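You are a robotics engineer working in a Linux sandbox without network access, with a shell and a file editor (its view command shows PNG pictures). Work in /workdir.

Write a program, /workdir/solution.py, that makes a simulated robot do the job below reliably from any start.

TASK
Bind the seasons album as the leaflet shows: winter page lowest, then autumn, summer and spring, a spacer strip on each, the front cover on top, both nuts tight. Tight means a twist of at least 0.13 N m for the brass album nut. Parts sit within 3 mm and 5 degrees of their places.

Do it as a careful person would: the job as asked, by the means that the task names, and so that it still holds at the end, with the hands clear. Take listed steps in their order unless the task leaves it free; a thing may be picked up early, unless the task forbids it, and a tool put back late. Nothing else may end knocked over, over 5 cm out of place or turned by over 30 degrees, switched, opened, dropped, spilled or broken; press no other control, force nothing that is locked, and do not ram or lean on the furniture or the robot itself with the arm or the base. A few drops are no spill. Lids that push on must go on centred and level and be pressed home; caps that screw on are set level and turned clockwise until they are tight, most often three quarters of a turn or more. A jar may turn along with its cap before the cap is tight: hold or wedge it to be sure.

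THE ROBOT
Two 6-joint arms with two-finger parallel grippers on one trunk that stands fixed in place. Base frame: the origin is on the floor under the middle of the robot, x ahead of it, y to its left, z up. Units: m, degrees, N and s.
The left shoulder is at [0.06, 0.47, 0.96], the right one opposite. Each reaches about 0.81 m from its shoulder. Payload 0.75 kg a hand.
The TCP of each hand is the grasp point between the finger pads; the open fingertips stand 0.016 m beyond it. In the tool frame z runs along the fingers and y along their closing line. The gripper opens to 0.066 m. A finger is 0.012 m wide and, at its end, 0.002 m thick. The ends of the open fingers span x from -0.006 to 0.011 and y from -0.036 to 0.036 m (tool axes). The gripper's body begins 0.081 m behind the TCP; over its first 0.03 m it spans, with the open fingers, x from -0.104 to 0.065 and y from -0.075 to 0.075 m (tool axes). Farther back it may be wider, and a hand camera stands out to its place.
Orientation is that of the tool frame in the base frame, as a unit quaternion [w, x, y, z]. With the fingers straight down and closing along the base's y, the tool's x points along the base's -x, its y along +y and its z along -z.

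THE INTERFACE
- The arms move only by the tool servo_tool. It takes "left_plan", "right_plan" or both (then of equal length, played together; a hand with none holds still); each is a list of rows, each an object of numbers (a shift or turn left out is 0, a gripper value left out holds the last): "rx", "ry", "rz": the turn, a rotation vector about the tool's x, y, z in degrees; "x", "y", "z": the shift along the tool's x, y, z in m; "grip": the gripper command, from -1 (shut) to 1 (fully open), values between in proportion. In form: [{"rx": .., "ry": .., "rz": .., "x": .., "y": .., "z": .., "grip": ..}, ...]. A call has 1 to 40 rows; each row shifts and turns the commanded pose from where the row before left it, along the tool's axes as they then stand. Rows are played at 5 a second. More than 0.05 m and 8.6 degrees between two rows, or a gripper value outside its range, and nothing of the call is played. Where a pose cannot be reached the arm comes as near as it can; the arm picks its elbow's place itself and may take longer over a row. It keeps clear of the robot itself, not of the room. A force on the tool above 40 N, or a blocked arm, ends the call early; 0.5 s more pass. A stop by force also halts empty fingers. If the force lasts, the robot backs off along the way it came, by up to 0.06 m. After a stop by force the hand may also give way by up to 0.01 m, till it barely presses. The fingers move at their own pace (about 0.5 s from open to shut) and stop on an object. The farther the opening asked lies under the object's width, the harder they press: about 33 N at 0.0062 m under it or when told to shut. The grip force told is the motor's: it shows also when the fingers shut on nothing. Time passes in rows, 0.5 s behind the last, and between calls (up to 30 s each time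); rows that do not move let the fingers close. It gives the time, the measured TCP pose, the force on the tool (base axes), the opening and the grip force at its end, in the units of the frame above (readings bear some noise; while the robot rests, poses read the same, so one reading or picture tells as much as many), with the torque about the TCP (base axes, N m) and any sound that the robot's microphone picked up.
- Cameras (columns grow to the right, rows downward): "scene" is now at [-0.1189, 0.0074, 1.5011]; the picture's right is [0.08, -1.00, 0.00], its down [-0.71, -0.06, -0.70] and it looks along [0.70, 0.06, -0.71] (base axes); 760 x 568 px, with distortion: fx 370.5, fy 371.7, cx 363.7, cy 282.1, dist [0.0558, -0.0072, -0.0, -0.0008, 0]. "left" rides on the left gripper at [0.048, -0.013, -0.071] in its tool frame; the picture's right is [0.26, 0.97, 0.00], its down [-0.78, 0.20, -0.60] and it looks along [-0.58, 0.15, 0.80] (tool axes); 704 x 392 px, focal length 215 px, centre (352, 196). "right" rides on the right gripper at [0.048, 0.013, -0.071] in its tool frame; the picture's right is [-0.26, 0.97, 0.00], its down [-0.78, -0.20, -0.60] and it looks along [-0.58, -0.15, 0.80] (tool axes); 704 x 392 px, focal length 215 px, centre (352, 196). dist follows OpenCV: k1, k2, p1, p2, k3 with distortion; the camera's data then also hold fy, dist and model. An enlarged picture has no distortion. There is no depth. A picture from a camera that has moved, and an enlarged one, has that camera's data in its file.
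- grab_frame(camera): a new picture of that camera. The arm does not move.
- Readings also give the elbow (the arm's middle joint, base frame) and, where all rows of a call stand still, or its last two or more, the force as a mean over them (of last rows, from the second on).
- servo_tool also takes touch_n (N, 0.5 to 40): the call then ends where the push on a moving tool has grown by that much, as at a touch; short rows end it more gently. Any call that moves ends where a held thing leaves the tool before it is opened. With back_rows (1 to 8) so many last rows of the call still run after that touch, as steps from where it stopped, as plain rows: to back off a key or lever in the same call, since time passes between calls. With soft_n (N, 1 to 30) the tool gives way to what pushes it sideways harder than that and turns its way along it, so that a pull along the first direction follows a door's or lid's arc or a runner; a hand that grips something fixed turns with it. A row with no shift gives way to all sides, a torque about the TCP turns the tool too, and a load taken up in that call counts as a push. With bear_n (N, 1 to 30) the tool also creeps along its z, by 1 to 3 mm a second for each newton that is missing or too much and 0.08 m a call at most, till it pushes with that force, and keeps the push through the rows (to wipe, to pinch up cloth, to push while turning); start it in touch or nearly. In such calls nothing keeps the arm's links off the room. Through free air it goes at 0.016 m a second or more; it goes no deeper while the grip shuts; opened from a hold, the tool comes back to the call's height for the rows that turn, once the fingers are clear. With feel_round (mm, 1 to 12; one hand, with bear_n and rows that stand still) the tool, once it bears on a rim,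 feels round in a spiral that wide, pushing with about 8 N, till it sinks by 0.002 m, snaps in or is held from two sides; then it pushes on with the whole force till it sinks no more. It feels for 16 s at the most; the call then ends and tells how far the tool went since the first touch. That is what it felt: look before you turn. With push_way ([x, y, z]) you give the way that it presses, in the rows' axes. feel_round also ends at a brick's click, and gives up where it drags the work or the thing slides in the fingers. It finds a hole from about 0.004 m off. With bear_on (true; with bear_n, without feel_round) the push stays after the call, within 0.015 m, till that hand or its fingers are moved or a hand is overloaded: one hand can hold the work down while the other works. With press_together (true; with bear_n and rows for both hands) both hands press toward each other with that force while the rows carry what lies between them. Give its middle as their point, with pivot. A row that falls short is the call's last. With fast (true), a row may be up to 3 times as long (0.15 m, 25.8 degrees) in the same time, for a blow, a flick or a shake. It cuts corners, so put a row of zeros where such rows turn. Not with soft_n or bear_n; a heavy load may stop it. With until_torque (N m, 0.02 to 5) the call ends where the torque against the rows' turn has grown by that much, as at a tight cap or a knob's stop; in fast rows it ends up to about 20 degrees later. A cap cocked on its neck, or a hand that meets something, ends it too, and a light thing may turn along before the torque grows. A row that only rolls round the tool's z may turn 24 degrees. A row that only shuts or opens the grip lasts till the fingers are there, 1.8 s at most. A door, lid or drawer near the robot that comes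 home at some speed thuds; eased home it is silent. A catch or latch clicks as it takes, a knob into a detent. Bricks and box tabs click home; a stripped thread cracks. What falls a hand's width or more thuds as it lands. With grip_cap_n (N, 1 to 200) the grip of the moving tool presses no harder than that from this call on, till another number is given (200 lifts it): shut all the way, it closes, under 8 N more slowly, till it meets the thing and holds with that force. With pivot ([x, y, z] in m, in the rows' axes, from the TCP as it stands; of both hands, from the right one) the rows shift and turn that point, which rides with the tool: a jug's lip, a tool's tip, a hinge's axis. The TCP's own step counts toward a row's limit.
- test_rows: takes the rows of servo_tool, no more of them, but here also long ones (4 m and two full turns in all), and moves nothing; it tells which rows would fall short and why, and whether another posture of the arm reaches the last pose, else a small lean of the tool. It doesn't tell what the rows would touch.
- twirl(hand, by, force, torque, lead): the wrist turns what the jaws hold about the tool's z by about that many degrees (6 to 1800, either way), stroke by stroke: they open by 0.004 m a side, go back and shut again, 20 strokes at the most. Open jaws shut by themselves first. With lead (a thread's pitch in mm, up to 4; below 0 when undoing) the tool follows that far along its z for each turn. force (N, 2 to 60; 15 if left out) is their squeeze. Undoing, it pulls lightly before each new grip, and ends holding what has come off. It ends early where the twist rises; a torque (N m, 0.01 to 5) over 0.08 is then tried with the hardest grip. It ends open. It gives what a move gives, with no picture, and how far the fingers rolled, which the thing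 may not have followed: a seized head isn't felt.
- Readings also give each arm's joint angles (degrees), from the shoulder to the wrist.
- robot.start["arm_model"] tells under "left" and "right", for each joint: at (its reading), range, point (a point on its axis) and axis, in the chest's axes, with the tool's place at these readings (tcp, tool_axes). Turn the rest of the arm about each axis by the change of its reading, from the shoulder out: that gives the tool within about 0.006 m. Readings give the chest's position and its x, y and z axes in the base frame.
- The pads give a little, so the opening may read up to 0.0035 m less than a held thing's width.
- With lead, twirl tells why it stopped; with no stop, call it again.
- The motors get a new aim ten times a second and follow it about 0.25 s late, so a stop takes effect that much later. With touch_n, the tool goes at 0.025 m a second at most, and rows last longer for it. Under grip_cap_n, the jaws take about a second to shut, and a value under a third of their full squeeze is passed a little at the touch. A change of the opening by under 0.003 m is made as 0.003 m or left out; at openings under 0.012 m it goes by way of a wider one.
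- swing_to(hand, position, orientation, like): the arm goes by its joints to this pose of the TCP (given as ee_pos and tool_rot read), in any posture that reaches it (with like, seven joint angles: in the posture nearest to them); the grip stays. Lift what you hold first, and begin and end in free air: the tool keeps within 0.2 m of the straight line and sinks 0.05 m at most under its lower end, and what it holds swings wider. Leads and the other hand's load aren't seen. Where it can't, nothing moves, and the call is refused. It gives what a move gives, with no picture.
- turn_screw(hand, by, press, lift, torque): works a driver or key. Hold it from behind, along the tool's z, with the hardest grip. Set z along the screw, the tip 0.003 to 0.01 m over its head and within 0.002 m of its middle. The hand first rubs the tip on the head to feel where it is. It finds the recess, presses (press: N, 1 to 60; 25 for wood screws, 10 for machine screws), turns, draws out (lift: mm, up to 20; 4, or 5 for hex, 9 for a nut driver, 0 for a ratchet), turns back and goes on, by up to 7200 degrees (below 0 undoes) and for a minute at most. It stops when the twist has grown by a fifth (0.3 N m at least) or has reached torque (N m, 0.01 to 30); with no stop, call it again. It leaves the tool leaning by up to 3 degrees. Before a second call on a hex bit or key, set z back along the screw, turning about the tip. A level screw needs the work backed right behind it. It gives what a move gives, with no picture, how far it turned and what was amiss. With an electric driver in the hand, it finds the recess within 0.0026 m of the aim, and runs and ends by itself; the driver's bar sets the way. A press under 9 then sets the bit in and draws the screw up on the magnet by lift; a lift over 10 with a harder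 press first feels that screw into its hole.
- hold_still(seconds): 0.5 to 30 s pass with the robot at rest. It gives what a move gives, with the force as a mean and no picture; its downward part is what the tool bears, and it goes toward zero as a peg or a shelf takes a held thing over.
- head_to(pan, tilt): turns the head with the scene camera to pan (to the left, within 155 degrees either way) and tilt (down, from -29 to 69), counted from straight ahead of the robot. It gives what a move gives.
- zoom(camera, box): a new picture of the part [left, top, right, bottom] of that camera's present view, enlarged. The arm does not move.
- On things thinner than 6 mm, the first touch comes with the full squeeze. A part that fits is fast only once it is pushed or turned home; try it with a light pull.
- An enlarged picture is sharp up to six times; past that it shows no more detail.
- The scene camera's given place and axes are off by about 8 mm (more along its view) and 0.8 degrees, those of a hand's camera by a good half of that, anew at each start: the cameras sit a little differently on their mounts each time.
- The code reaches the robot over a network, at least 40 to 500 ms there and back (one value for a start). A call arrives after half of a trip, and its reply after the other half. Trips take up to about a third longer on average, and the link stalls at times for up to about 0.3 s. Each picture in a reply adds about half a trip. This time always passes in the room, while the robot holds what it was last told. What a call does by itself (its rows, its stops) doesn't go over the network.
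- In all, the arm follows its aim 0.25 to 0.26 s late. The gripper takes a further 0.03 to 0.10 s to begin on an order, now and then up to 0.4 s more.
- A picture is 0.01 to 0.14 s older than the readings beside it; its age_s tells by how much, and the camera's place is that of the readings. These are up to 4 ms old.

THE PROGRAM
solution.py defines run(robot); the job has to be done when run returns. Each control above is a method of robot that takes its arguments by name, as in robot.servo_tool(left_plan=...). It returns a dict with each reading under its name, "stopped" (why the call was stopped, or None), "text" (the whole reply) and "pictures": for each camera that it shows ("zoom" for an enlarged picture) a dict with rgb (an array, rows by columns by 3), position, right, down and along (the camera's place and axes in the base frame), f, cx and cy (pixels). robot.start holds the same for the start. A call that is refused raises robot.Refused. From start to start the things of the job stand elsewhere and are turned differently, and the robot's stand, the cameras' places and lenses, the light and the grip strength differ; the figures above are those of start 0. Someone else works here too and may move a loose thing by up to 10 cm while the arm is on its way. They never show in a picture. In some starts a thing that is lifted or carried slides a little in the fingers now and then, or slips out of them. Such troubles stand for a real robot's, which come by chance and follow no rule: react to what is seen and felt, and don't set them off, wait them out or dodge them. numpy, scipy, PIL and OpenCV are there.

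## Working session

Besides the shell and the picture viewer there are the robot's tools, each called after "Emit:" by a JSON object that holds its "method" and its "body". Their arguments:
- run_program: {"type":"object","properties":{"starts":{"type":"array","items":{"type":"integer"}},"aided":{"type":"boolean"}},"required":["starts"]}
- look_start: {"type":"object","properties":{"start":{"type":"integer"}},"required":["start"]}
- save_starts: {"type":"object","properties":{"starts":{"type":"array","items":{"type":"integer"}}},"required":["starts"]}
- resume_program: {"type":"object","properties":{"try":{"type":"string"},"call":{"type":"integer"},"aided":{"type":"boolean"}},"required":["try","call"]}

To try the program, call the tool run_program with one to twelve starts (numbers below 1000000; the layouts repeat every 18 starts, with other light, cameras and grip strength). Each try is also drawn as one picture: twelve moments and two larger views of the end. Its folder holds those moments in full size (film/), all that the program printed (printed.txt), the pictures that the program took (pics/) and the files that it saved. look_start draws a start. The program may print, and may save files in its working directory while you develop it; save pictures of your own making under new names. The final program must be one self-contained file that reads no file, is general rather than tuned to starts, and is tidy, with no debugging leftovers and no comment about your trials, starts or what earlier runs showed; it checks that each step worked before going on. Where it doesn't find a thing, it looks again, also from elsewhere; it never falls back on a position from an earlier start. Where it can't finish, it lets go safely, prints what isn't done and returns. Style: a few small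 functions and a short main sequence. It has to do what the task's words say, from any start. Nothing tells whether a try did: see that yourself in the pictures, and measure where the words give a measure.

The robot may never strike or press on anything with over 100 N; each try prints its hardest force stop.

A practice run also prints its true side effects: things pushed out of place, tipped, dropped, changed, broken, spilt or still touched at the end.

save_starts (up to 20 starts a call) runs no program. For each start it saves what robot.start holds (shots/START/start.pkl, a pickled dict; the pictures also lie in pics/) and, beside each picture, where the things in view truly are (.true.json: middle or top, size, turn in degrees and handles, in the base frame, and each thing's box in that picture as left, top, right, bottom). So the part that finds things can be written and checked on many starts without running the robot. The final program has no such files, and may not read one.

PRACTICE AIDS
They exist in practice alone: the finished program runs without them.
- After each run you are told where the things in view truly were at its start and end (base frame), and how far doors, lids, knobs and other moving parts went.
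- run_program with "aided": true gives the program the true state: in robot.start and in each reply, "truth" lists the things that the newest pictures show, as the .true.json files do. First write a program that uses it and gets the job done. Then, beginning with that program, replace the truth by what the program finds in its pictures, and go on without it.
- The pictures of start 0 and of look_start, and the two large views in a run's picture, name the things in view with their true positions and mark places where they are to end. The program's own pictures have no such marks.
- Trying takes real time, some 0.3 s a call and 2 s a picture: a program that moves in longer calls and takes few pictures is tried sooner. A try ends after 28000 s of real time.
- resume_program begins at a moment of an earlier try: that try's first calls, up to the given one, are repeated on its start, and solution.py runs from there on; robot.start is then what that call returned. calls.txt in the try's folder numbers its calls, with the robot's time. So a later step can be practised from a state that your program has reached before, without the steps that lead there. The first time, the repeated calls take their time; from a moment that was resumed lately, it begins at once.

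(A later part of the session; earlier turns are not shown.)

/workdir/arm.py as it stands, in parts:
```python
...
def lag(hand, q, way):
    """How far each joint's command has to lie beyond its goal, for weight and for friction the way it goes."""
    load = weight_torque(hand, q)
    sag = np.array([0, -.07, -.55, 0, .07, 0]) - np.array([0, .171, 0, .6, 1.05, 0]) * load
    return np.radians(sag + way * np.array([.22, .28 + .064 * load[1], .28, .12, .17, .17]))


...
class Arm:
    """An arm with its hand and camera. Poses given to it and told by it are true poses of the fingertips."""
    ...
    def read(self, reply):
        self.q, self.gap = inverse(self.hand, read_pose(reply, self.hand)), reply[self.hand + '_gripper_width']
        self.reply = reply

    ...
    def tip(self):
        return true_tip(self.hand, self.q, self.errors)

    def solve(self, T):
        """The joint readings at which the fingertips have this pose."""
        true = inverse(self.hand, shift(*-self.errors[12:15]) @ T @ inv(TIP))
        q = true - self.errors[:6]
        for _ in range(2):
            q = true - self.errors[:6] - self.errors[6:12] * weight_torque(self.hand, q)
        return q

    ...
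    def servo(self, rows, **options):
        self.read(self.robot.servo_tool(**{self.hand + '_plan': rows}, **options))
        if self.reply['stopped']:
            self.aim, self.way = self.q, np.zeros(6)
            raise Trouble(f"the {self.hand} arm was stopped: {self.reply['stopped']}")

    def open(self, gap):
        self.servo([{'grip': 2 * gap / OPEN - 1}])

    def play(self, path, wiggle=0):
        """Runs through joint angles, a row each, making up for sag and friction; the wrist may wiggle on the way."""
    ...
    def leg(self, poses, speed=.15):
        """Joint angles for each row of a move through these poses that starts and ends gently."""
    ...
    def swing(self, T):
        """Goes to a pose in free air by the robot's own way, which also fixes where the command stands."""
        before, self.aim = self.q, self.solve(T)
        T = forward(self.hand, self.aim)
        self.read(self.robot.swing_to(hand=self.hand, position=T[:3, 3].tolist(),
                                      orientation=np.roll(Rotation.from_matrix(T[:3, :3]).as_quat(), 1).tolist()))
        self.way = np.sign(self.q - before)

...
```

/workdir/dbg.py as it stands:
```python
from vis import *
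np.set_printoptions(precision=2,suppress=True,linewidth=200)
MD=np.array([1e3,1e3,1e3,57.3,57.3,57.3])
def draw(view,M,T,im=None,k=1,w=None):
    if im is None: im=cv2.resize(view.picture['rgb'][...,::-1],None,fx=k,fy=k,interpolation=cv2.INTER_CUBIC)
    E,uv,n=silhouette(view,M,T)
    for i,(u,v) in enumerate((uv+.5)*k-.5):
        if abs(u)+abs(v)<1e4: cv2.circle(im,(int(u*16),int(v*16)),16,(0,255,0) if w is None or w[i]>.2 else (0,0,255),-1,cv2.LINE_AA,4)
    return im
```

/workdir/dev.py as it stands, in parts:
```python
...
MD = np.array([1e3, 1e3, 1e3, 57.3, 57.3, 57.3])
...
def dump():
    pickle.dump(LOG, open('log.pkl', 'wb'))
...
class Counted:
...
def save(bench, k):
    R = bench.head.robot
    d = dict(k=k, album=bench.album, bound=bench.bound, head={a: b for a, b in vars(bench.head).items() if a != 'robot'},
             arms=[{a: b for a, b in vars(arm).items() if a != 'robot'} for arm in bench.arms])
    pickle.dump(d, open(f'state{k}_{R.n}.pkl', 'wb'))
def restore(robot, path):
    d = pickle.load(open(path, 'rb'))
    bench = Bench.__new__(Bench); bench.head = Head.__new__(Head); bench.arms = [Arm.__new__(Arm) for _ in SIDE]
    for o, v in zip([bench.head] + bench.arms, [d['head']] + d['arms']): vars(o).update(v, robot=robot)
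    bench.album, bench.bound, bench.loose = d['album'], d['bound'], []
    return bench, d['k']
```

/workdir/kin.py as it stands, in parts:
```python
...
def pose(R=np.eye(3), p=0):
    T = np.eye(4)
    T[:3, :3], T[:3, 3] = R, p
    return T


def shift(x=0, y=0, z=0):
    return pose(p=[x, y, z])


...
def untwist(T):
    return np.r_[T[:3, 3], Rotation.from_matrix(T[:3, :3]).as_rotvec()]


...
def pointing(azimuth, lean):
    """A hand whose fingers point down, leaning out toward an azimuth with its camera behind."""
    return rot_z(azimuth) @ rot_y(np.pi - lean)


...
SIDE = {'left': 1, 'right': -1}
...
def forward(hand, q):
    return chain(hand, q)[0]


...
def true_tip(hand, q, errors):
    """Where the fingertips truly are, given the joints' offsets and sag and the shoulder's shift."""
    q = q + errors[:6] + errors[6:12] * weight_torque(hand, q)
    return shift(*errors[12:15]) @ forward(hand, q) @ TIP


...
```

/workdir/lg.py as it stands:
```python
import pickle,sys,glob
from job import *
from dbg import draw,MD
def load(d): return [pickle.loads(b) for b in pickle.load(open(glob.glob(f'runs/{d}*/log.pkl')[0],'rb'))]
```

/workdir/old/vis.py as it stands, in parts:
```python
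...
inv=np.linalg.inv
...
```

View /workdir/v/a.png

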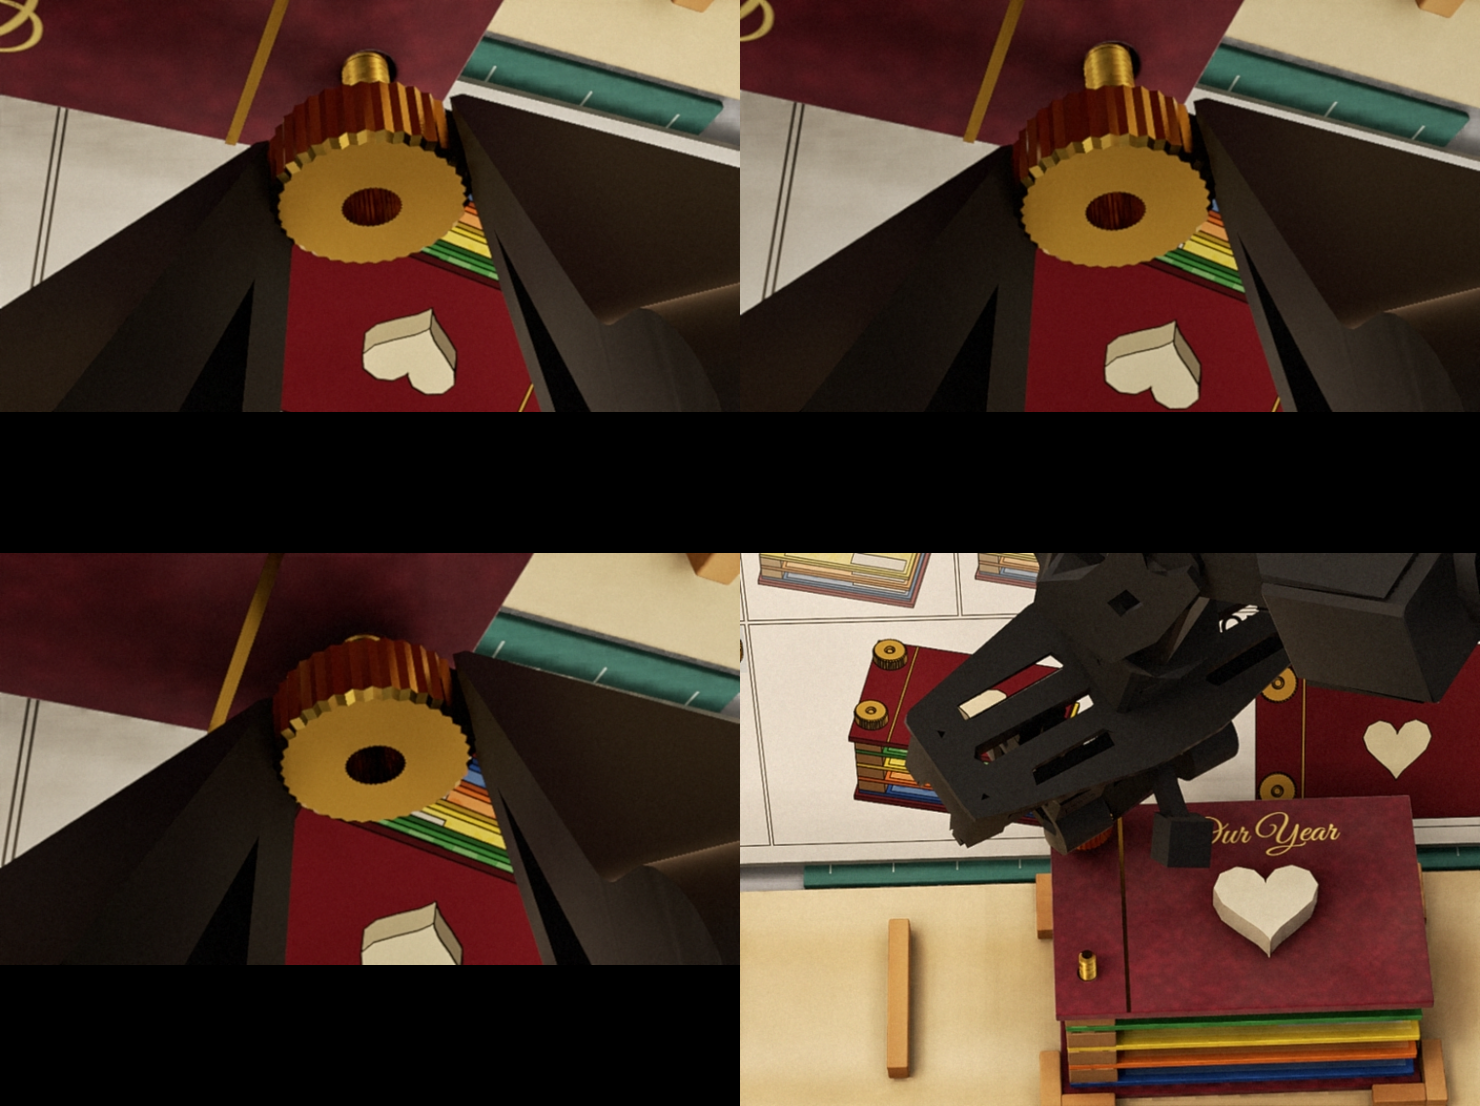

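```bash
cd /workdir && cat > exp.py <<'EOF'
def truth(reply, name='nut'):
    t = reply.get('truth')
    t = t['things'] if isinstance(t, dict) else t
    return [(x['centre'], x.get('yaw'), x.get('tilt')) for x in (t or []) if name in x['name']][:1]

def run(robot):
    robot = Counted(robot)
    bench, k = restore(robot, '/workdir/runs/018_start10/state11_25.pkl')
    held, goal, hand = pickle.load(open('/workdir/runs/018_start10/held.pkl', 'rb'))
    arm = bench.arms[1]
    try:
        centre = goal[:3, 3]
        az0 = np.arctan2(-arm.tip[0, 1], arm.tip[1, 1])
        print('az', np.degrees(az0), arm.tip, centre)
        lean = np.radians(20)
        def G(az, z):
            return pose(pointing(az, lean), centre + [0, 0, z - .009] + .0055 * np.sin(lean) * np.array([np.cos(az), np.sin(az), 1]))
        def arc(a, b, z0, z1):
            arm.play(arm.leg([G(x, z) for x, z in zip(np.linspace(a, b, 12), np.linspace(z0, z1, 12))]))
        z = .0055
        lo, hi = az0 - .5, az0 + 1.0
        arc(az0, lo, z - .001, z - .001)
        print(truth(robot.grab_frame(camera=arm.hand)))
        for i in range(8):
            arm.open(.03)
            arc(lo, hi, z, z)
            e0 = untwist(inv(G(hi, z)) @ arm.tip) * MD
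            arm.open(0)
            arc(hi, lo, z, z - .0003)
            r = arm.reply
            t = truth(robot.grab_frame(camera=arm.hand))
            print(i, r['t'], e0, untwist(inv(G(lo, z)) @ arm.tip) * MD, r['right_ft_torque'], r['right_wrist_force'], arm.gap, t, [l for l in r['text'].split('\n') if 'sound' in l or 'hear' in l])
            z = t[0][0][2] - .8105
        save(bench, 11)
    except Trouble as trouble:
        print(f'Not finished: {trouble}.')
    finally:
        dump()
EOF
./mk.sh kin.py dev.py vis.py arm.py cal.py plan.py job.py exp.py
```

```text
1014 solution.py
```

Emit:
{"method": "resume_program", "body": {"try": "018_start10", "call": 456, "aided": true}}

```text
start 10: the program ran to its end; ended at 810 s after 42 calls; force stops 0; side effects: album nut0 is still touched; picture: runs/019_start10/film.png
truly, at the start (base frame, m): winter page middle [0.294, 0.285, 0.763], turned -90.0 degrees; spacer strip middle [0.406, -0.185, 0.753], turned -90.0 degrees; autumn page middle [0.406, 0.12, 0.763], turned -90.0 degrees; spacer strip middle [0.406, -0.24, 0.753], turned -90.0 degrees; summer page middle [0.406, 0.285, 0.763], turned -90.0 degrees; spacer strip middle [0.406, -0.295, 0.753], turned -90.0 degrees; spring page middle [0.294, -0.22, 0.763], turned -90.0 degrees; spacer strip middle [0.406, -0.35, 0.753], turned -90.0 degrees; album front cover middle [0.294, 0.12, 0.764], turned -90.0 degrees; brass album nut middle [0.304, -0.34, 0.754], turned -90.0 degrees; brass album nut middle [0.304, -0.4, 0.754], turned -90.0 degrees; album board middle [0.346, -0.05, 0.748], turned -90.0 degrees; album back cover middle [0.406, -0.05, 0.782], turned -90.0 degrees; album leaflet middle [0.574, 0.01, 0.876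], turned -90.0 degrees; word stamp middle [0.52, -0.28, 0.777], turned -90.0 degrees; craft mat middle [0.57, -0.03, 0.741], turned -90.0 degrees
truly, at the end (base frame, m): winter page middle [0.405, -0.05, 0.759], turned -91.0 degrees; spacer strip middle [0.406, 0.006, 0.761], turned -91.0 degrees; autumn page middle [0.405, -0.05, 0.771], turned -91.0 degrees; spacer strip middle [0.406, 0.006, 0.772], turned -91.0 degrees; summer page middle [0.405, -0.05, 0.782], turned -91.0 degrees; spring page middle [0.405, -0.05, 0.794], turned -91.0 degrees; album front cover middle [0.405, -0.05, 0.807], turned -91.0 degrees; brass album nut middle [0.436, 0.006, 0.814], turned 177.0 degrees; brass album nut middle [0.304, -0.4, 0.754], turned -90.0 degrees; album back cover middle [0.406, -0.05, 0.782], turned -90.0 degrees; album board middle [0.346, -0.05, 0.748], turned -90.0 degrees; album leaflet middle [0.574, 0.01, 0.876], turned -90.0 degrees; craft mat middle [0.57, -0.03, 0.741], turned -90.0 degrees; word stamp middle [0.52, -0.28, 0.777], turned -90.0 degrees; glitter jar middle [0.37, 0.66, 0.768], turned -80.0 degrees; glue bottle middle [0.45, 0.65, 0.8], turned -110.0 degrees
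az 34.85933587322156 [[-0.77 -0.57  0.28  0.44]
 [-0.54  0.82  0.19  0.01]
 [-0.34 -0.01 -0.94  0.81]
 [ 0.    0.    0.    1.  ]] [0.44 0.   0.81]
[([0.436, 0.007, 0.816], 144.0, 0)]
0 735.9 [ 1.09  0.14  1.36  0.14 -0.09  0.45] [ 1.9   0.27  1.29 -0.03  0.32 -0.14] [0.17, 0.02, 0.13] [-7.4, -11.7, 1.2] 0.0206 [([0.436, 0.006, 0.815], 58.0, 0)] []
1 746.2 [ 0.35 -0.1   0.36  0.2  -0.01  0.28] [ 0.38  0.3   0.56 -0.24  0.08 -0.1 ] [0.15, 0.09, 0.11] [-7.4, -12.7, 2.4] 0.021 [([0.436, 0.006, 0.815], -28.0, 0)] []
2 756.8 [ 0.35  1.17  0.46 -0.05  0.07  0.32] [ 1.03  0.21  0.21 -0.02 -0.16 -0.26] [0.12, 0.09, 0.14] [-7.5, -11.2, -0.3] 0.021 [([0.436, 0.006, 0.815], -114.0, 0)] []
3 767.6 [ 0.94  0.58 -0.1  -0.34  0.14  0.04] [ 0.11  0.28  0.22  0.08 -0.04 -0.28] [0.18, 0.04, 0.14] [-6.9, -11.5, 0.0] 0.021 [([0.436, 0.006, 0.815], 161.0, 0)] []
4 777.9 [ 1.11  0.6   0.47 -0.42  0.06  0.05] [ 0.97  0.21  0.99 -0.13  0.08 -0.12] [-0.22, 0.15, 0.04] [-1.4, -2.2, 2.9] 0.0206 [([0.437, 0.006, 0.814], 78.0, 0)] []
5 788.2 [ 0.92  0.17 -0.06  0.06 -0.01  0.46] [ 0.16  0.53 -0.01 -0.   -0.16 -0.15] [0.2, 0.07, 0.11] [-7.9, -12.0, 1.7] 0.0206 [([0.437, 0.006, 0.814], -8.0, 0)] []
6 798.9 [-0.23  0.25  1.32  0.14  0.15 -0.04] [ 0.27  0.24  0.81 -0.09 -0.17 -0.01] [0.22, 0.01, 0.11] [-6.6, -10.8, 0.0] 0.0206 [([0.435, 0.006, 0.814], -95.0, 0)] []
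7 809.6 [ 0.75  1.97  0.82 -0.42  0.06  0.05] [0.86 0.3  1.01 0.27 0.09 0.16] [0.19, -0.03, 0.11] [-6.5, -12.4, 0.3] 0.0206 [([0.436, 0.006, 0.814], 177.0, 0)] []
```

```bash
cd /workdir && ls runs/019_start10 && tail -2 runs/019_start10/calls.txt && python3 - <<'EOF'
s=open('exp.py').read()
s=s.replace("018_start10/state11_25.pkl","019_start10/state11_42.pkl")
s=s.replace("az0 = np.arctan2(-arm.tip[0, 1], arm.tip[1, 1])","az0 = np.radians(34.86)")
s=s.replace("z = .0055","z = .0035").replace("        arc(az0, lo, z - .001, z - .001)\n","")
s=s.replace("for i in range(8):","for i in range(20):")
s=s.replace("            z = t[0][0][2] - .8105\n","            z = max(0, t[0][0][2] - .8105)\n            save(bench, 12)\n")
s=s.replace("print(i, r['t'], e0, ","print(i, robot.n, ")
open('exp.py','w').write(s)
EOF
./mk.sh kin.py dev.py vis.py arm.py cal.py plan.py job.py exp.py
```

```text
calls.txt
film
film.png
log.pkl
pics
printed.txt
say.txt
solution.py
state11_42.pkl
497 809.6 s servo_tool
498 809.8 s grab_frame
1014 solution.py
```

Emit:
{"method": "resume_program", "body": {"try": "019_start10", "call": 498, "aided": true}}

```text
start 10: the program ran to its end; ended at 1023 s after 101 calls; force stops 0; side effects: album front is still touched; album nut0 is still touched; picture: runs/020_start10/film.png
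truly, at the start (base frame, m): winter page middle [0.294, 0.285, 0.763], turned -90.0 degrees; spacer strip middle [0.406, -0.185, 0.753], turned -90.0 degrees; autumn page middle [0.406, 0.12, 0.763], turned -90.0 degrees; spacer strip middle [0.406, -0.24, 0.753], turned -90.0 degrees; summer page middle [0.406, 0.285, 0.763], turned -90.0 degrees; spacer strip middle [0.406, -0.295, 0.753], turned -90.0 degrees; spring page middle [0.294, -0.22, 0.763], turned -90.0 degrees; spacer strip middle [0.406, -0.35, 0.753], turned -90.0 degrees; album front cover middle [0.294, 0.12, 0.764], turned -90.0 degrees; brass album nut middle [0.304, -0.34, 0.754], turned -90.0 degrees; brass album nut middle [0.304, -0.4, 0.754], turned -90.0 degrees; album board middle [0.346, -0.05, 0.748], turned -90.0 degrees; album back cover middle [0.406, -0.05, 0.782], turned -90.0 degrees; album leaflet middle [0.574, 0.01, 0.876], turned -90.0 degrees; word stamp middle [0.52, -0.28, 0.777], turned -90.0 degrees; craft mat middle [0.57, -0.03, 0.741], turned -90.0 degrees
truly, at the end (base frame, m): winter page middle [0.407, -0.049, 0.759], turned -90.0 degrees; spacer strip middle [0.407, 0.007, 0.76], turned -90.0 degrees; autumn page middle [0.407, -0.049, 0.771], turned -90.0 degrees; spacer strip middle [0.407, 0.007, 0.772], turned -90.0 degrees; summer page middle [0.407, -0.049, 0.783], turned -90.0 degrees; spring page middle [0.407, -0.049, 0.794], turned -90.0 degrees; album front cover middle [0.407, -0.049, 0.807], turned -90.0 degrees; brass album nut middle [0.437, 0.006, 0.809], turned -34.0 degrees; brass album nut middle [0.305, -0.399, 0.754], turned -90.0 degrees; album back cover middle [0.407, -0.05, 0.782], turned -90.0 degrees; album leaflet middle [0.574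, 0.01, 0.876], turned -90.0 degrees; album board middle [0.347, -0.049, 0.748], turned -90.0 degrees; craft mat middle [0.57, -0.03, 0.741], turned -90.0 degrees; word stamp middle [0.52, -0.28, 0.777], turned -90.0 degrees; glitter jar middle [0.37, 0.66, 0.768], turned -80.0 degrees; glue bottle middle [0.45, 0.65, 0.8], turned -110.0 degrees
   0.09 -0.16] [0.2, 0.03, 0.16] [-7.0, -11.6, -0.1] 0.021 [([0.436, 0.006, 0.813], 91.0, 0)] []
1 11 [ 0.83  0.08  1.14 -0.13 -0.17 -0.24] [0.18, 0.09, 0.13] [-7.0, -11.8, 0.9] 0.021 [([0.436, 0.006, 0.813], 5.0, 0)] []
2 16 [ 1.95  0.34  1.67  0.44  0.45 -0.11] [0.18, 0.05, 0.12] [-8.0, -13.8, 1.3] 0.021 [([0.437, 0.006, 0.813], -80.0, 0)] []
3 21 [ 1.83  0.51  1.73  0.1   0.09 -0.16] [0.19, 0.08, 0.12] [-7.8, -13.5, 1.7] 0.0206 [([0.437, 0.006, 0.813], -162.0, 0)] []
4 26 [ 1.14  0.3   0.92 -0.03  0.09 -0.25] [0.26, 0.07, 0.06] [-7.5, -12.1, 0.2] 0.0206 [([0.436, 0.006, 0.813], 112.0, 0)] []
5 31 [0.33 0.2  1.31 0.05 0.08 0.2 ] [0.18, 0.07, 0.12] [-6.1, -11.2, 1.9] 0.0206 [([0.436, 0.006, 0.812], 25.0, 0)] []
6 36 [ 1.71  1.09  0.28 -0.   -0.05 -0.14] [-0.11, 0.1, 0.16] [-6.5, -11.5, 3.1] 0.0206 [([0.437, 0.007, 0.812], -62.0, 0)] []
7 41 [ 2.39  1.04 -0.07  0.08  0.09 -0.27] [0.2, 0.12, 0.14] [-7.5, -13.4, 3.5] 0.021 [([0.437, 0.007, 0.812], -148.0, 0)] []
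8 46 [ 2.    1.09  0.17  0.13 -0.02 -0.04] [0.17, 0.12, 0.13] [-8.2, -13.3, 3.3] 0.021 [([0.437, 0.007, 0.812], 126.0, 0)] []
9 51 [ 1.6   0.97  0.32  0.   -0.16 -0.14] [0.3, 0.09, 0.12] [-7.0, -11.1, 2.2] 0.021 [([0.437, 0.007, 0.811], 42.0, 0)] []
10 56 [ 1.48  1.34 -0.69 -0.16  0.06 -0.35] [0.19, 0.0, 0.13] [-7.2, -10.9, 4.5] 0.0206 [([0.437, 0.007, 0.811], -40.0, 0)] []
11 61 [ 0.54  1.05 -0.57 -0.27 -0.4  -0.44] [0.12, 0.12, 0.18] [-6.6, -10.9, 5.9] 0.0206 [([0.436, 0.007, 0.811], -126.0, 0)] []
12 66 [-0.07  0.73  0.07 -0.07 -0.17  0.1 ] [0.18, 0.08, 0.17] [-7.4, -11.7, 6.6] 0.0206 [([0.437, 0.006, 0.811], 148.0, 0)] []
13 71 [-0.    1.09 -0.07  0.11 -0.02 -0.16] [0.22, 0.06, 0.1] [-8.5, -11.3, 6.5] 0.021 [([0.437, 0.007, 0.81], 61.0, 0)] []
14 76 [-0.29  1.41 -0.5  -0.03 -0.27 -0.37] [0.22, 0.13, 0.11] [-6.9, -11.2, 6.5] 0.021 [([0.437, 0.007, 0.81], -23.0, 0)] []
15 81 [-1.    0.68 -0.23 -0.27 -0.4  -0.44] [-0.04, 0.11, 0.12] [-4.8, -7.7, 6.5] 0.0206 [([0.437, 0.006, 0.81], -102.0, 0)] []
16 86 [-0.73  1.43 -0.54 -0.28 -0.28 -0.44] [0.02, -0.13, 0.17] [-8.2, -10.4, 6.8] 0.0206 [([0.437, 0.007, 0.81], 173.0, 0)] []
17 91 [-0.4   1.36 -0.35  0.03 -0.15 -0.61] [0.03, -0.17, 0.19] [-7.7, -10.5, 6.9] 0.0206 [([0.437, 0.007, 0.809], 88.0, 0)] []
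18 96 [-3.14  0.51  0.84  0.12 -0.38 -0.16] [-0.1, -0.05, 0.09] [-4.6, -6.6, 7.3] 0.0206 [([0.437, 0.006, 0.809], 21.0, 0)] []
19 101 [-2.69  0.44  0.78  0.17 -0.26 -0.52] [0.15, -0.03, 0.29] [-5.9, -10.2, 5.3] 0.0206 [([0.437, 0.006, 0.809], -34.0, 0)] []
```

```bash
cd /workdir && ls runs/020_start10 | grep state | tr '\n' ' '; cat > exp.py <<'EOF'
def truth(reply, name='nut'):
    t = reply.get('truth')
    t = t['things'] if isinstance(t, dict) else t
    return [(x['centre'], x.get('yaw'), x.get('tilt')) for x in (t or []) if name in x['name']][:1]

def run(robot):
    robot = Counted(robot)
    bench, k = restore(robot, '/workdir/runs/020_start10/state12_86.pkl')
    held, goal, hand = pickle.load(open('/workdir/runs/018_start10/held.pkl', 'rb'))
    arm = bench.arms[1]
    try:
        centre = goal[:3, 3]
        az0 = np.radians(34.86)
        lean = np.radians(20)
        def G(az, z):
            return pose(pointing(az, lean), centre + [0, 0, z - .009] + .0055 * np.sin(lean) * np.array([np.cos(az), np.sin(az), 1]))
        def arc(a, b, z0, z1):
            arm.play(arm.leg([G(x, z) for x, z in zip(np.linspace(a, b, 12), np.linspace(z0, z1, 12))]))
        z = .002
        lo, hi = az0 - .5, az0 + 1.0
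        for i in range(6):
            arm.open(.03)
            arc(lo, hi, z, z)
            arm.open(0)
            cuts = np.linspace(hi, lo, 4)
            for a, b in zip(cuts, cuts[1:]):
                arc(a, b, z, z)
                r = arm.reply
                t = truth(robot.grab_frame(camera=arm.hand))
                print(i, untwist(inv(G(b, z)) @ arm.tip) * MD, r['right_ft_torque'], r['right_wrist_force'], t, [(k, r[k]) for k in r if 'sound' in k or 'hear' in k])
        print(r['text'][-400:], list(r))
        save(bench, 11)
    except Trouble as trouble:
        print(f'Not finished: {trouble}.')
    finally:
        dump()
EOF
./mk.sh kin.py dev.py vis.py arm.py cal.py plan.py job.py exp.py
```

```text
state11_101.pkl state12_101.pkl state12_11.pkl state12_16.pkl state12_21.pkl state12_26.pkl state12_31.pkl state12_36.pkl state12_41.pkl state12_46.pkl state12_51.pkl state12_56.pkl state12_6.pkl state12_61.pkl state12_66.pkl state12_71.pkl state12_76.pkl state12_81.pkl state12_86.pkl state12_91.pkl state12_96.pkl 1012 solution.py
```

Emit:
{"method": "resume_program", "body": {"try": "020_start10", "call": 584, "aided": true}}

```text
start 10: the program ran to its end; ended at 1074 s after 54 calls; force stops 0; side effects: album nut0 is still touched; picture: runs/021_start10/film.png
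truly, at the start (base frame, m): winter page middle [0.294, 0.285, 0.763], turned -90.0 degrees; spacer strip middle [0.406, -0.185, 0.753], turned -90.0 degrees; autumn page middle [0.406, 0.12, 0.763], turned -90.0 degrees; spacer strip middle [0.406, -0.24, 0.753], turned -90.0 degrees; summer page middle [0.406, 0.285, 0.763], turned -90.0 degrees; spacer strip middle [0.406, -0.295, 0.753], turned -90.0 degrees; spring page middle [0.294, -0.22, 0.763], turned -90.0 degrees; spacer strip middle [0.406, -0.35, 0.753], turned -90.0 degrees; album front cover middle [0.294, 0.12, 0.764], turned -90.0 degrees; brass album nut middle [0.304, -0.34, 0.754], turned -90.0 degrees; brass album nut middle [0.304, -0.4, 0.754], turned -90.0 degrees; album board middle [0.346, -0.05, 0.748], turned -90.0 degrees; album back cover middle [0.406, -0.05, 0.782], turned -90.0 degrees; album leaflet middle [0.574, 0.01, 0.876], turned -90.0 degrees; word stamp middle [0.52, -0.28, 0.777], turned -90.0 degrees; craft mat middle [0.57, -0.03, 0.741], turned -90.0 degrees
truly, at the end (base frame, m): winter page middle [0.407, -0.049, 0.759], turned -90.0 degrees; spacer strip middle [0.407, 0.007, 0.76], turned -90.0 degrees; autumn page middle [0.407, -0.049, 0.771], turned -90.0 degrees; spacer strip middle [0.407, 0.007, 0.772], turned -90.0 degrees; summer page middle [0.407, -0.049, 0.783], turned -90.0 degrees; spring page middle [0.406, -0.049, 0.795], turned -90.0 degrees; album front cover middle [0.406, -0.049, 0.808], turned -91.0 degrees; brass album nut middle [0.437, 0.006, 0.81], turned -31.0 degrees; brass album nut middle [0.305, -0.4, 0.754], turned -90.0 degrees; album back cover middle [0.407, -0.05, 0.782], turned -90.0 degrees; album board middle [0.347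, -0.05, 0.748], turned -90.0 degrees; album leaflet middle [0.574, 0.01, 0.876], turned -90.0 degrees; craft mat middle [0.57, -0.03, 0.741], turned -90.0 degrees; word stamp middle [0.52, -0.28, 0.777], turned -90.0 degrees; glitter jar middle [0.37, 0.66, 0.768], turned -80.0 degrees; glue bottle middle [0.45, 0.65, 0.8], turned -110.0 degrees
09], 88.0, 0)] []
1 [ 0.73  0.36  1.46  0.11  0.03 -0.1 ] [0.0, -0.06, 0.11] [-5.9, -8.8, 3.1] [([0.437, 0.007, 0.809], 59.0, 0)] []
1 [ 1.21  0.99  1.31  0.   -0.16 -0.14] [0.18, 0.0, 0.19] [-7.4, -10.0, 2.8] [([0.437, 0.006, 0.809], 31.0, 0)] []
2 [ 0.28 -0.5   1.82  0.01 -0.21 -0.31] [-0.03, 0.12, 0.18] [4.7, 3.8, -2.1] [([0.437, 0.007, 0.809], 19.0, 0)] []
2 [ 0.5   0.07  1.76  0.05 -0.14 -0.02] [0.17, -0.01, 0.18] [-7.5, -10.3, 3.1] [([0.437, 0.006, 0.809], -10.0, 0)] []
2 [ 0.48  0.8   1.78 -0.05 -0.04 -0.37] [0.07, -0.09, 0.27] [-7.0, -11.6, 1.2] [([0.437, 0.006, 0.809], -34.0, 0)] []
3 [-0.53 -0.01  2.22  0.08 -0.4  -0.58] [0.05, 0.08, 0.27] [10.4, 11.9, -4.1] [([0.436, 0.006, 0.809], -34.0, 0)] []
3 [-0.64  0.06  1.41 -0.08 -0.16 -0.11] [0.08, -0.03, 0.28] [-6.4, -10.0, 1.8] [([0.436, 0.006, 0.81], -34.0, 0)] []
3 [ 1.08  0.46  0.93  0.13 -0.02 -0.04] [0.17, -0.05, 0.31] [-7.8, -12.5, 2.7] [([0.436, 0.006, 0.81], -34.0, 0)] []
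4 [-1.12 -0.56  1.8   0.29 -0.59 -0.1 ] [-0.11, 0.02, 0.11] [10.4, 12.3, -3.2] [([0.437, 0.006, 0.809], -30.0, 0)] []
4 [ 0.63 -0.12  1.18  0.22 -0.2   0.1 ] [0.01, 0.0, 0.25] [-5.6, -11.3, 3.4] [([0.437, 0.006, 0.81], -30.0, 0)] []
4 [-0.11  0.49  1.35  0.21  0.1  -0.18] [0.11, -0.06, 0.3] [-7.3, -13.2, 2.1] [([0.437, 0.006, 0.81], -34.0, 0)] []
5 [-0.92 -0.67  1.72  0.1  -0.3  -0.16] [0.0, 0.14, 0.19] [10.2, 11.9, -1.8] [([0.437, 0.006, 0.81], -31.0, 0)] []
5 [ 0.44 -0.06  1.24  0.21  0.06 -0.12] [0.1, -0.04, 0.27] [-7.0, -11.1, 0.9] [([0.437, 0.006, 0.81], -31.0, 0)] []
5 [ 1.42  0.61  0.72 -0.25  0.3  -0.1 ] [0.04, 0.08, 0.29] [-7.8, -12.3, 2.4] [([0.437, 0.006, 0.81], -31.0, 0)] []
, -12.3, 2.4]
right_ft_torque: [0.04, 0.08, 0.29]
right_gripper_width: 0.0206
right_gripper_force: 20.3
right_joint angles: [57.0, 51.6, 0.0, 55.9, -17.5, 60.0, 56.3]
right_elbow: [0.2077, -0.242, 1.1001]
right joints allow a turn about the tool's z of: [110.0, -230.0]
chest position: [0.0, 0.0001, 0.9598]
chest axes: [[1.0, 0.0, 0.0], [0.0, 1.0, 0.0], [0.0, 0.0, 1.0]]
head pan, tilt: [-2.5, 62.5] ['stopped', 'text', 't', 'left_ee_pos', 'left_tool_rot', 'left_wrist_force', 'left_ft_torque', 'left_gripper_width', 'left_gripper_force', 'left_joint angles', 'left_elbow', 'right_ee_pos', 'right_tool_rot', 'right_wrist_force', 'right_ft_torque', 'right_gripper_width', 'right_gripper_force', 'right_joint angles', 'right_elbow', "right joints allow a turn about the tool's z of", 'chest position', 'chest axes', 'head pan, tilt', 'truth', 'pictures']
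```

```bash
cd /workdir && grep -h ' gap ' runs/01[0-5]*/say.txt | awk '{print int($NF)}' | sort -n | uniq -c | tr '\n' ';'; cat > a1.py <<'EOF'
from lg import *
L=load(sys.argv[1])
kind=sys.argv[2]; n=int(sys.argv[3])
idx=[i for i,e in enumerate(L) if e[0]=='sight' and e[1]==kind]
st=[e for e in L if e[0]=='state'][0][1]
for e in L[idx[-n]:idx[-1]+1]:
    if e[0]=='play':
        _,hand,path,aim,q,way,wig,extra=e
        err=st['arms'][hand=='right'][0]
        d=(true_tip(hand,q,err)-true_tip(hand,path[-1],err))[:3,3]*1e3
        print('play',len(path),wig,'move',np.degrees(path[-1]-path[0]),'err',np.degrees(q-path[-1]),'aim-q',np.degrees(aim-q),way[:3],'tip',d)
    elif e[0]=='settle': print('  settle',(e[1]*1e3).ravel())
    elif e[0]=='sight': print('  sight')
print(np.degrees(q),np.degrees(extra))
EOF
python3 a1.py 015_start0 spring 11 | cut -c1-230
```

```text
      2 20;      9 21;     10 32;     16 33;  sight
play 28 0 move [  -4.7     0.1   -13.36   57.74  -28.97 -123.54] err [-0.03  0.25 -0.41 -0.06 -0.13  0.01] aim-q [-0.25 -0.87  0.03  0.33 -0.49 -0.34] [-1.  1.  1.] tip [ 0.78 -1.41  0.24]
  sight
play 4 0 move [ 0.05  0.27  0.64  0.15 -0.72 -0.14] err [-0.03  0.   -0.01 -0.   -0.42 -0.26] aim-q [-0.3  -0.7  -0.25  0.29 -0.16 -0.07] [-1.  1.  1.] tip [ 0.47 -1.4   0.99]
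  settle [-0.37  1.41 -0.97 -0.37  1.49 -0.82]
play 5 0.007 move [0.   0.07 0.   0.18 0.3  0.09] err [-0.03  0.14  0.37  0.34 -0.19 -0.3 ] aim-q [-0.25 -0.84 -0.63 -0.17 -0.09  0.22] [-1.  1.  1.] tip [-0.84  1.02 -3.9 ]
  settle [ 0.95 -1.07  2.19  0.95 -0.99  2.15]
play 5 0.007 move [ 0.   -0.11 -0.27 -0.12  0.12  0.14] err [-0.08  0.11 -0.85  0.14  0.6  -0.03] aim-q [-0.19 -2.49 -0.08 -0.07 -0.82  0.03] [-1. -1. -1.] tip [ 1.02 -1.32  3.66]
  settle [-0.97  1.3  -2.93 -0.97  1.37 -2.66]
play 5 0.007 move [ 0.   -0.09  0.68  0.27 -0.46 -0.22] err [-0.02  0.   -0.16 -0.46  0.31  0.22] aim-q [-0.22 -2.41  0.05  0.49 -0.72 -0.21] [-1. -1.  1.] tip [-0.92 -0.59  0.22]
  settle [ 0.96  0.58 -0.65  0.96  0.64 -0.63]
play 5 0.007 move [ 0.   -0.    0.    0.41 -0.07 -0.18] err [-0.04 -0.01  0.21 -0.38  0.09  0.06] aim-q [-0.2  -2.4  -0.27  0.55 -0.59 -0.12] [-1. -1.  1.] tip [-1.67 -0.14 -1.79]
  settle [1.78 0.11 0.16 1.78 0.22 0.09]
play 5 0.007 move [ 0.17  0.01  0.   -0.41 -0.35  0.38] err [-0.15 -0.03  0.22 -0.07 -0.    0.14] aim-q [ 0.36 -2.39 -0.35  0.35 -0.53 -0.21] [ 1. -1.  1.] tip [-1.94 -1.   -1.29]
  settle [1.58 1.09 0.93 1.58 0.84 0.84]
play 5 0.007 move [ 0.    0.02 -0.21  0.73  0.09 -0.54] err [ 0.01 -0.11  0.36  0.18 -0.6  -0.22] aim-q [ 0.25 -2.32 -1.11  0.13  0.08  0.11] [ 1. -1. -1.] tip [ 0.41 -0.35  0.21]
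play 12 0.01 move [ 0.    0.57  0.    0.1  -0.29 -0.13] err [ 0.12 -0.08 -0.24  0.42 -0.2  -0.28] aim-q [ 0.14 -0.66 -0.62 -0.17 -0.14  0.24] [ 1.  1. -1.] tip [2.8  0.47 3.41]
  sight
play 12 0.01 move [ 0.   -0.24  1.24 -0.58 -1.09  0.08] err [ 0.18 -0.21  0.02  0.83 -0.33 -0.37] aim-q [ 0.04 -2.15 -0.25 -0.71  0.05  0.4 ] [ 1. -1.  1.] tip [3.49 1.83 3.61]
  sight
play 12 0.01 move [-0.27 -0.22  1.37  0.3  -1.67 -0.91] err [-0.   -0.28  0.12  1.2  -0.29 -0.69] aim-q [-0.27 -2.01 -0.35 -1.33  0.1   0.84] [-1. -1.  1.] tip [2.2  0.71 3.85]
  sight
play 12 0.01 move [ 0.   -0.49  1.86  0.98 -1.77 -1.16] err [-0.26 -0.26  0.06  0.29 -0.16 -0.14] aim-q [-0.01 -1.93 -0.33 -0.69  0.05  0.5 ] [-1. -1.  1.] tip [-1.17 -2.86  3.34]
  sight
play 12 0.01 move [ 0.   -0.4   1.77  1.64 -1.86 -2.15] err [-0.17 -0.16 -0.24 -0.    0.22  0.35] aim-q [-0.02 -1.94 -0.04 -0.4  -0.27  0.05] [-1. -1.  1.] tip [-0.52 -2.08  3.34]
  sight
play 12 0.01 move [ 0.32  0.24  0.5   0.21 -1.39 -0.68] err [-0.07 -0.21  0.06  0.18 -0.03  0.34] aim-q [ 0.37 -0.22 -0.28 -0.58 -0.1  -0.05] [1. 1. 1.] tip [-0.14 -0.73  2.27]
  sight
play 12 0.01 move [ 0.   -1.39  4.41  6.03 -5.08 -6.49] err [ 0.19 -0.02 -0.25  0.11 -0.09  0.09] aim-q [ 0.13 -1.95  0.01 -0.51 -0.02  0.1 ] [ 1. -1.  1.] tip [2.57 0.92 2.32]
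  sight
play 12 0.01 move [-0.3   0.1   0.81  1.91 -1.33 -2.7 ] err [ 0.18 -0.38  0.12  0.48 -0.03  0.1 ] aim-q [-0.36 -1.69 -0.28 -0.89 -0.05  0.07] [-1. -1.  1.] tip [2.14 1.68 4.15]
  sight
play 12 0.01 move [ 0.    0.15  0.78  2.09 -1.36 -2.65] err [-0.21  0.15 -0.3  -0.21  0.72  0.7 ] aim-q [-0.03 -0.42  0.11 -0.2  -0.78 -0.56] [-1.  1.  1.] tip [-1.37 -0.65 -1.34]
  sight
[-42.05  54.61  60.45  30.69  17.53 -38.91] [-0.01  0.4   0.08 -0.46  0.26  0.14]
```

```bash
cd /workdir && cat > exp.py <<'EOF'
def send(arm, aims):
    rows = []
    for aim in aims:
        step = untwist(inv(forward(arm.hand, arm.aim)) @ forward(arm.hand, aim))
        rows.append(dict(zip(('x', 'y', 'z', 'rx', 'ry', 'rz'), map(float, np.r_[step[:3], np.degrees(step[3:])]))))
        arm.aim = aim
    arm.servo(rows)

def run(robot):
    rng = np.random.default_rng(1)
    arms = [Arm(robot, h) for h in SIDE]
    for arm in arms: arm.swing(arm.rest)
    far = robot.start['left_ee_pos'][0] * 1e4 % 2 < 1
    arm = arms[0]
    T = pose(pointing(-.5, .7), [.6, .1, .87]) if far else pose(pointing(-.7, .3), [.42, .15, .87])
    arm.swing(T)
    print('far', far, np.degrees(arm.q))
    out = []
    variants = [(0, .57, 1.3, 10), (.35, .57, 1.3, 10), (.6, .57, 1.3, 10), (.5, .7, np.pi, 10), (1., 1.2, np.pi, 10), (.6, .8, 2.1, 10), (.45, .6, 1.6, 16)]
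    for A, B, w, n in variants:
        E = []
        q0 = arm.q
        for i in range(9):
            goal = shift(*rng.uniform(-.004, .004, 3)) @ T
            q = arm.solve(goal)
            aims = []
            for k in range(n):
                p = q0 + (q - q0) * min(1, (k + 1) / 3)
                fade = min(1, (n - 1 - k) / (n * .6))
                ph = w * k + (np.array([0, 1.57, 1.57 + 3.14, 0, 1.57, 3.14]) if w < 3 else np.array([0, 0, 3.14, 0, 0, 3.14]))
                amp = np.radians([A, A, A, B / max(.5, np.sin(q[4])), B, B])
                aims.append(p + lag(arm.hand, p, 0) + fade * amp * np.cos(ph))
            send(arm, aims)
            q0 = q
            E.append(np.r_[np.degrees(arm.q - q), (arm.tip - goal)[:3, 3] * 1e3])
        E = np.array(E)
        out.append(E)
        print(A, B, round(w, 1), n, 'mean', E.mean(0), 'sd', E.std(0))
    pickle.dump(out, open('out.pkl', 'wb'))
EOF
./mk.sh kin.py dev.py vis.py arm.py cal.py plan.py job.py exp.py; python3 -c "
import pickle
for s in range(12): 
    try: print(s, pickle.load(open(f'shots/{s}/start.pkl','rb'))['left_ee_pos'][0]*1e4%2<1, end='; ')
    except Exception as e: pass"
```

```text
1015 solution.py
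0 False; 1 False; 2 False; 3 False; 4 True; 5 True; 6 True; 7 True; 8 True; 9 False; 10 True; 11 False; 
```

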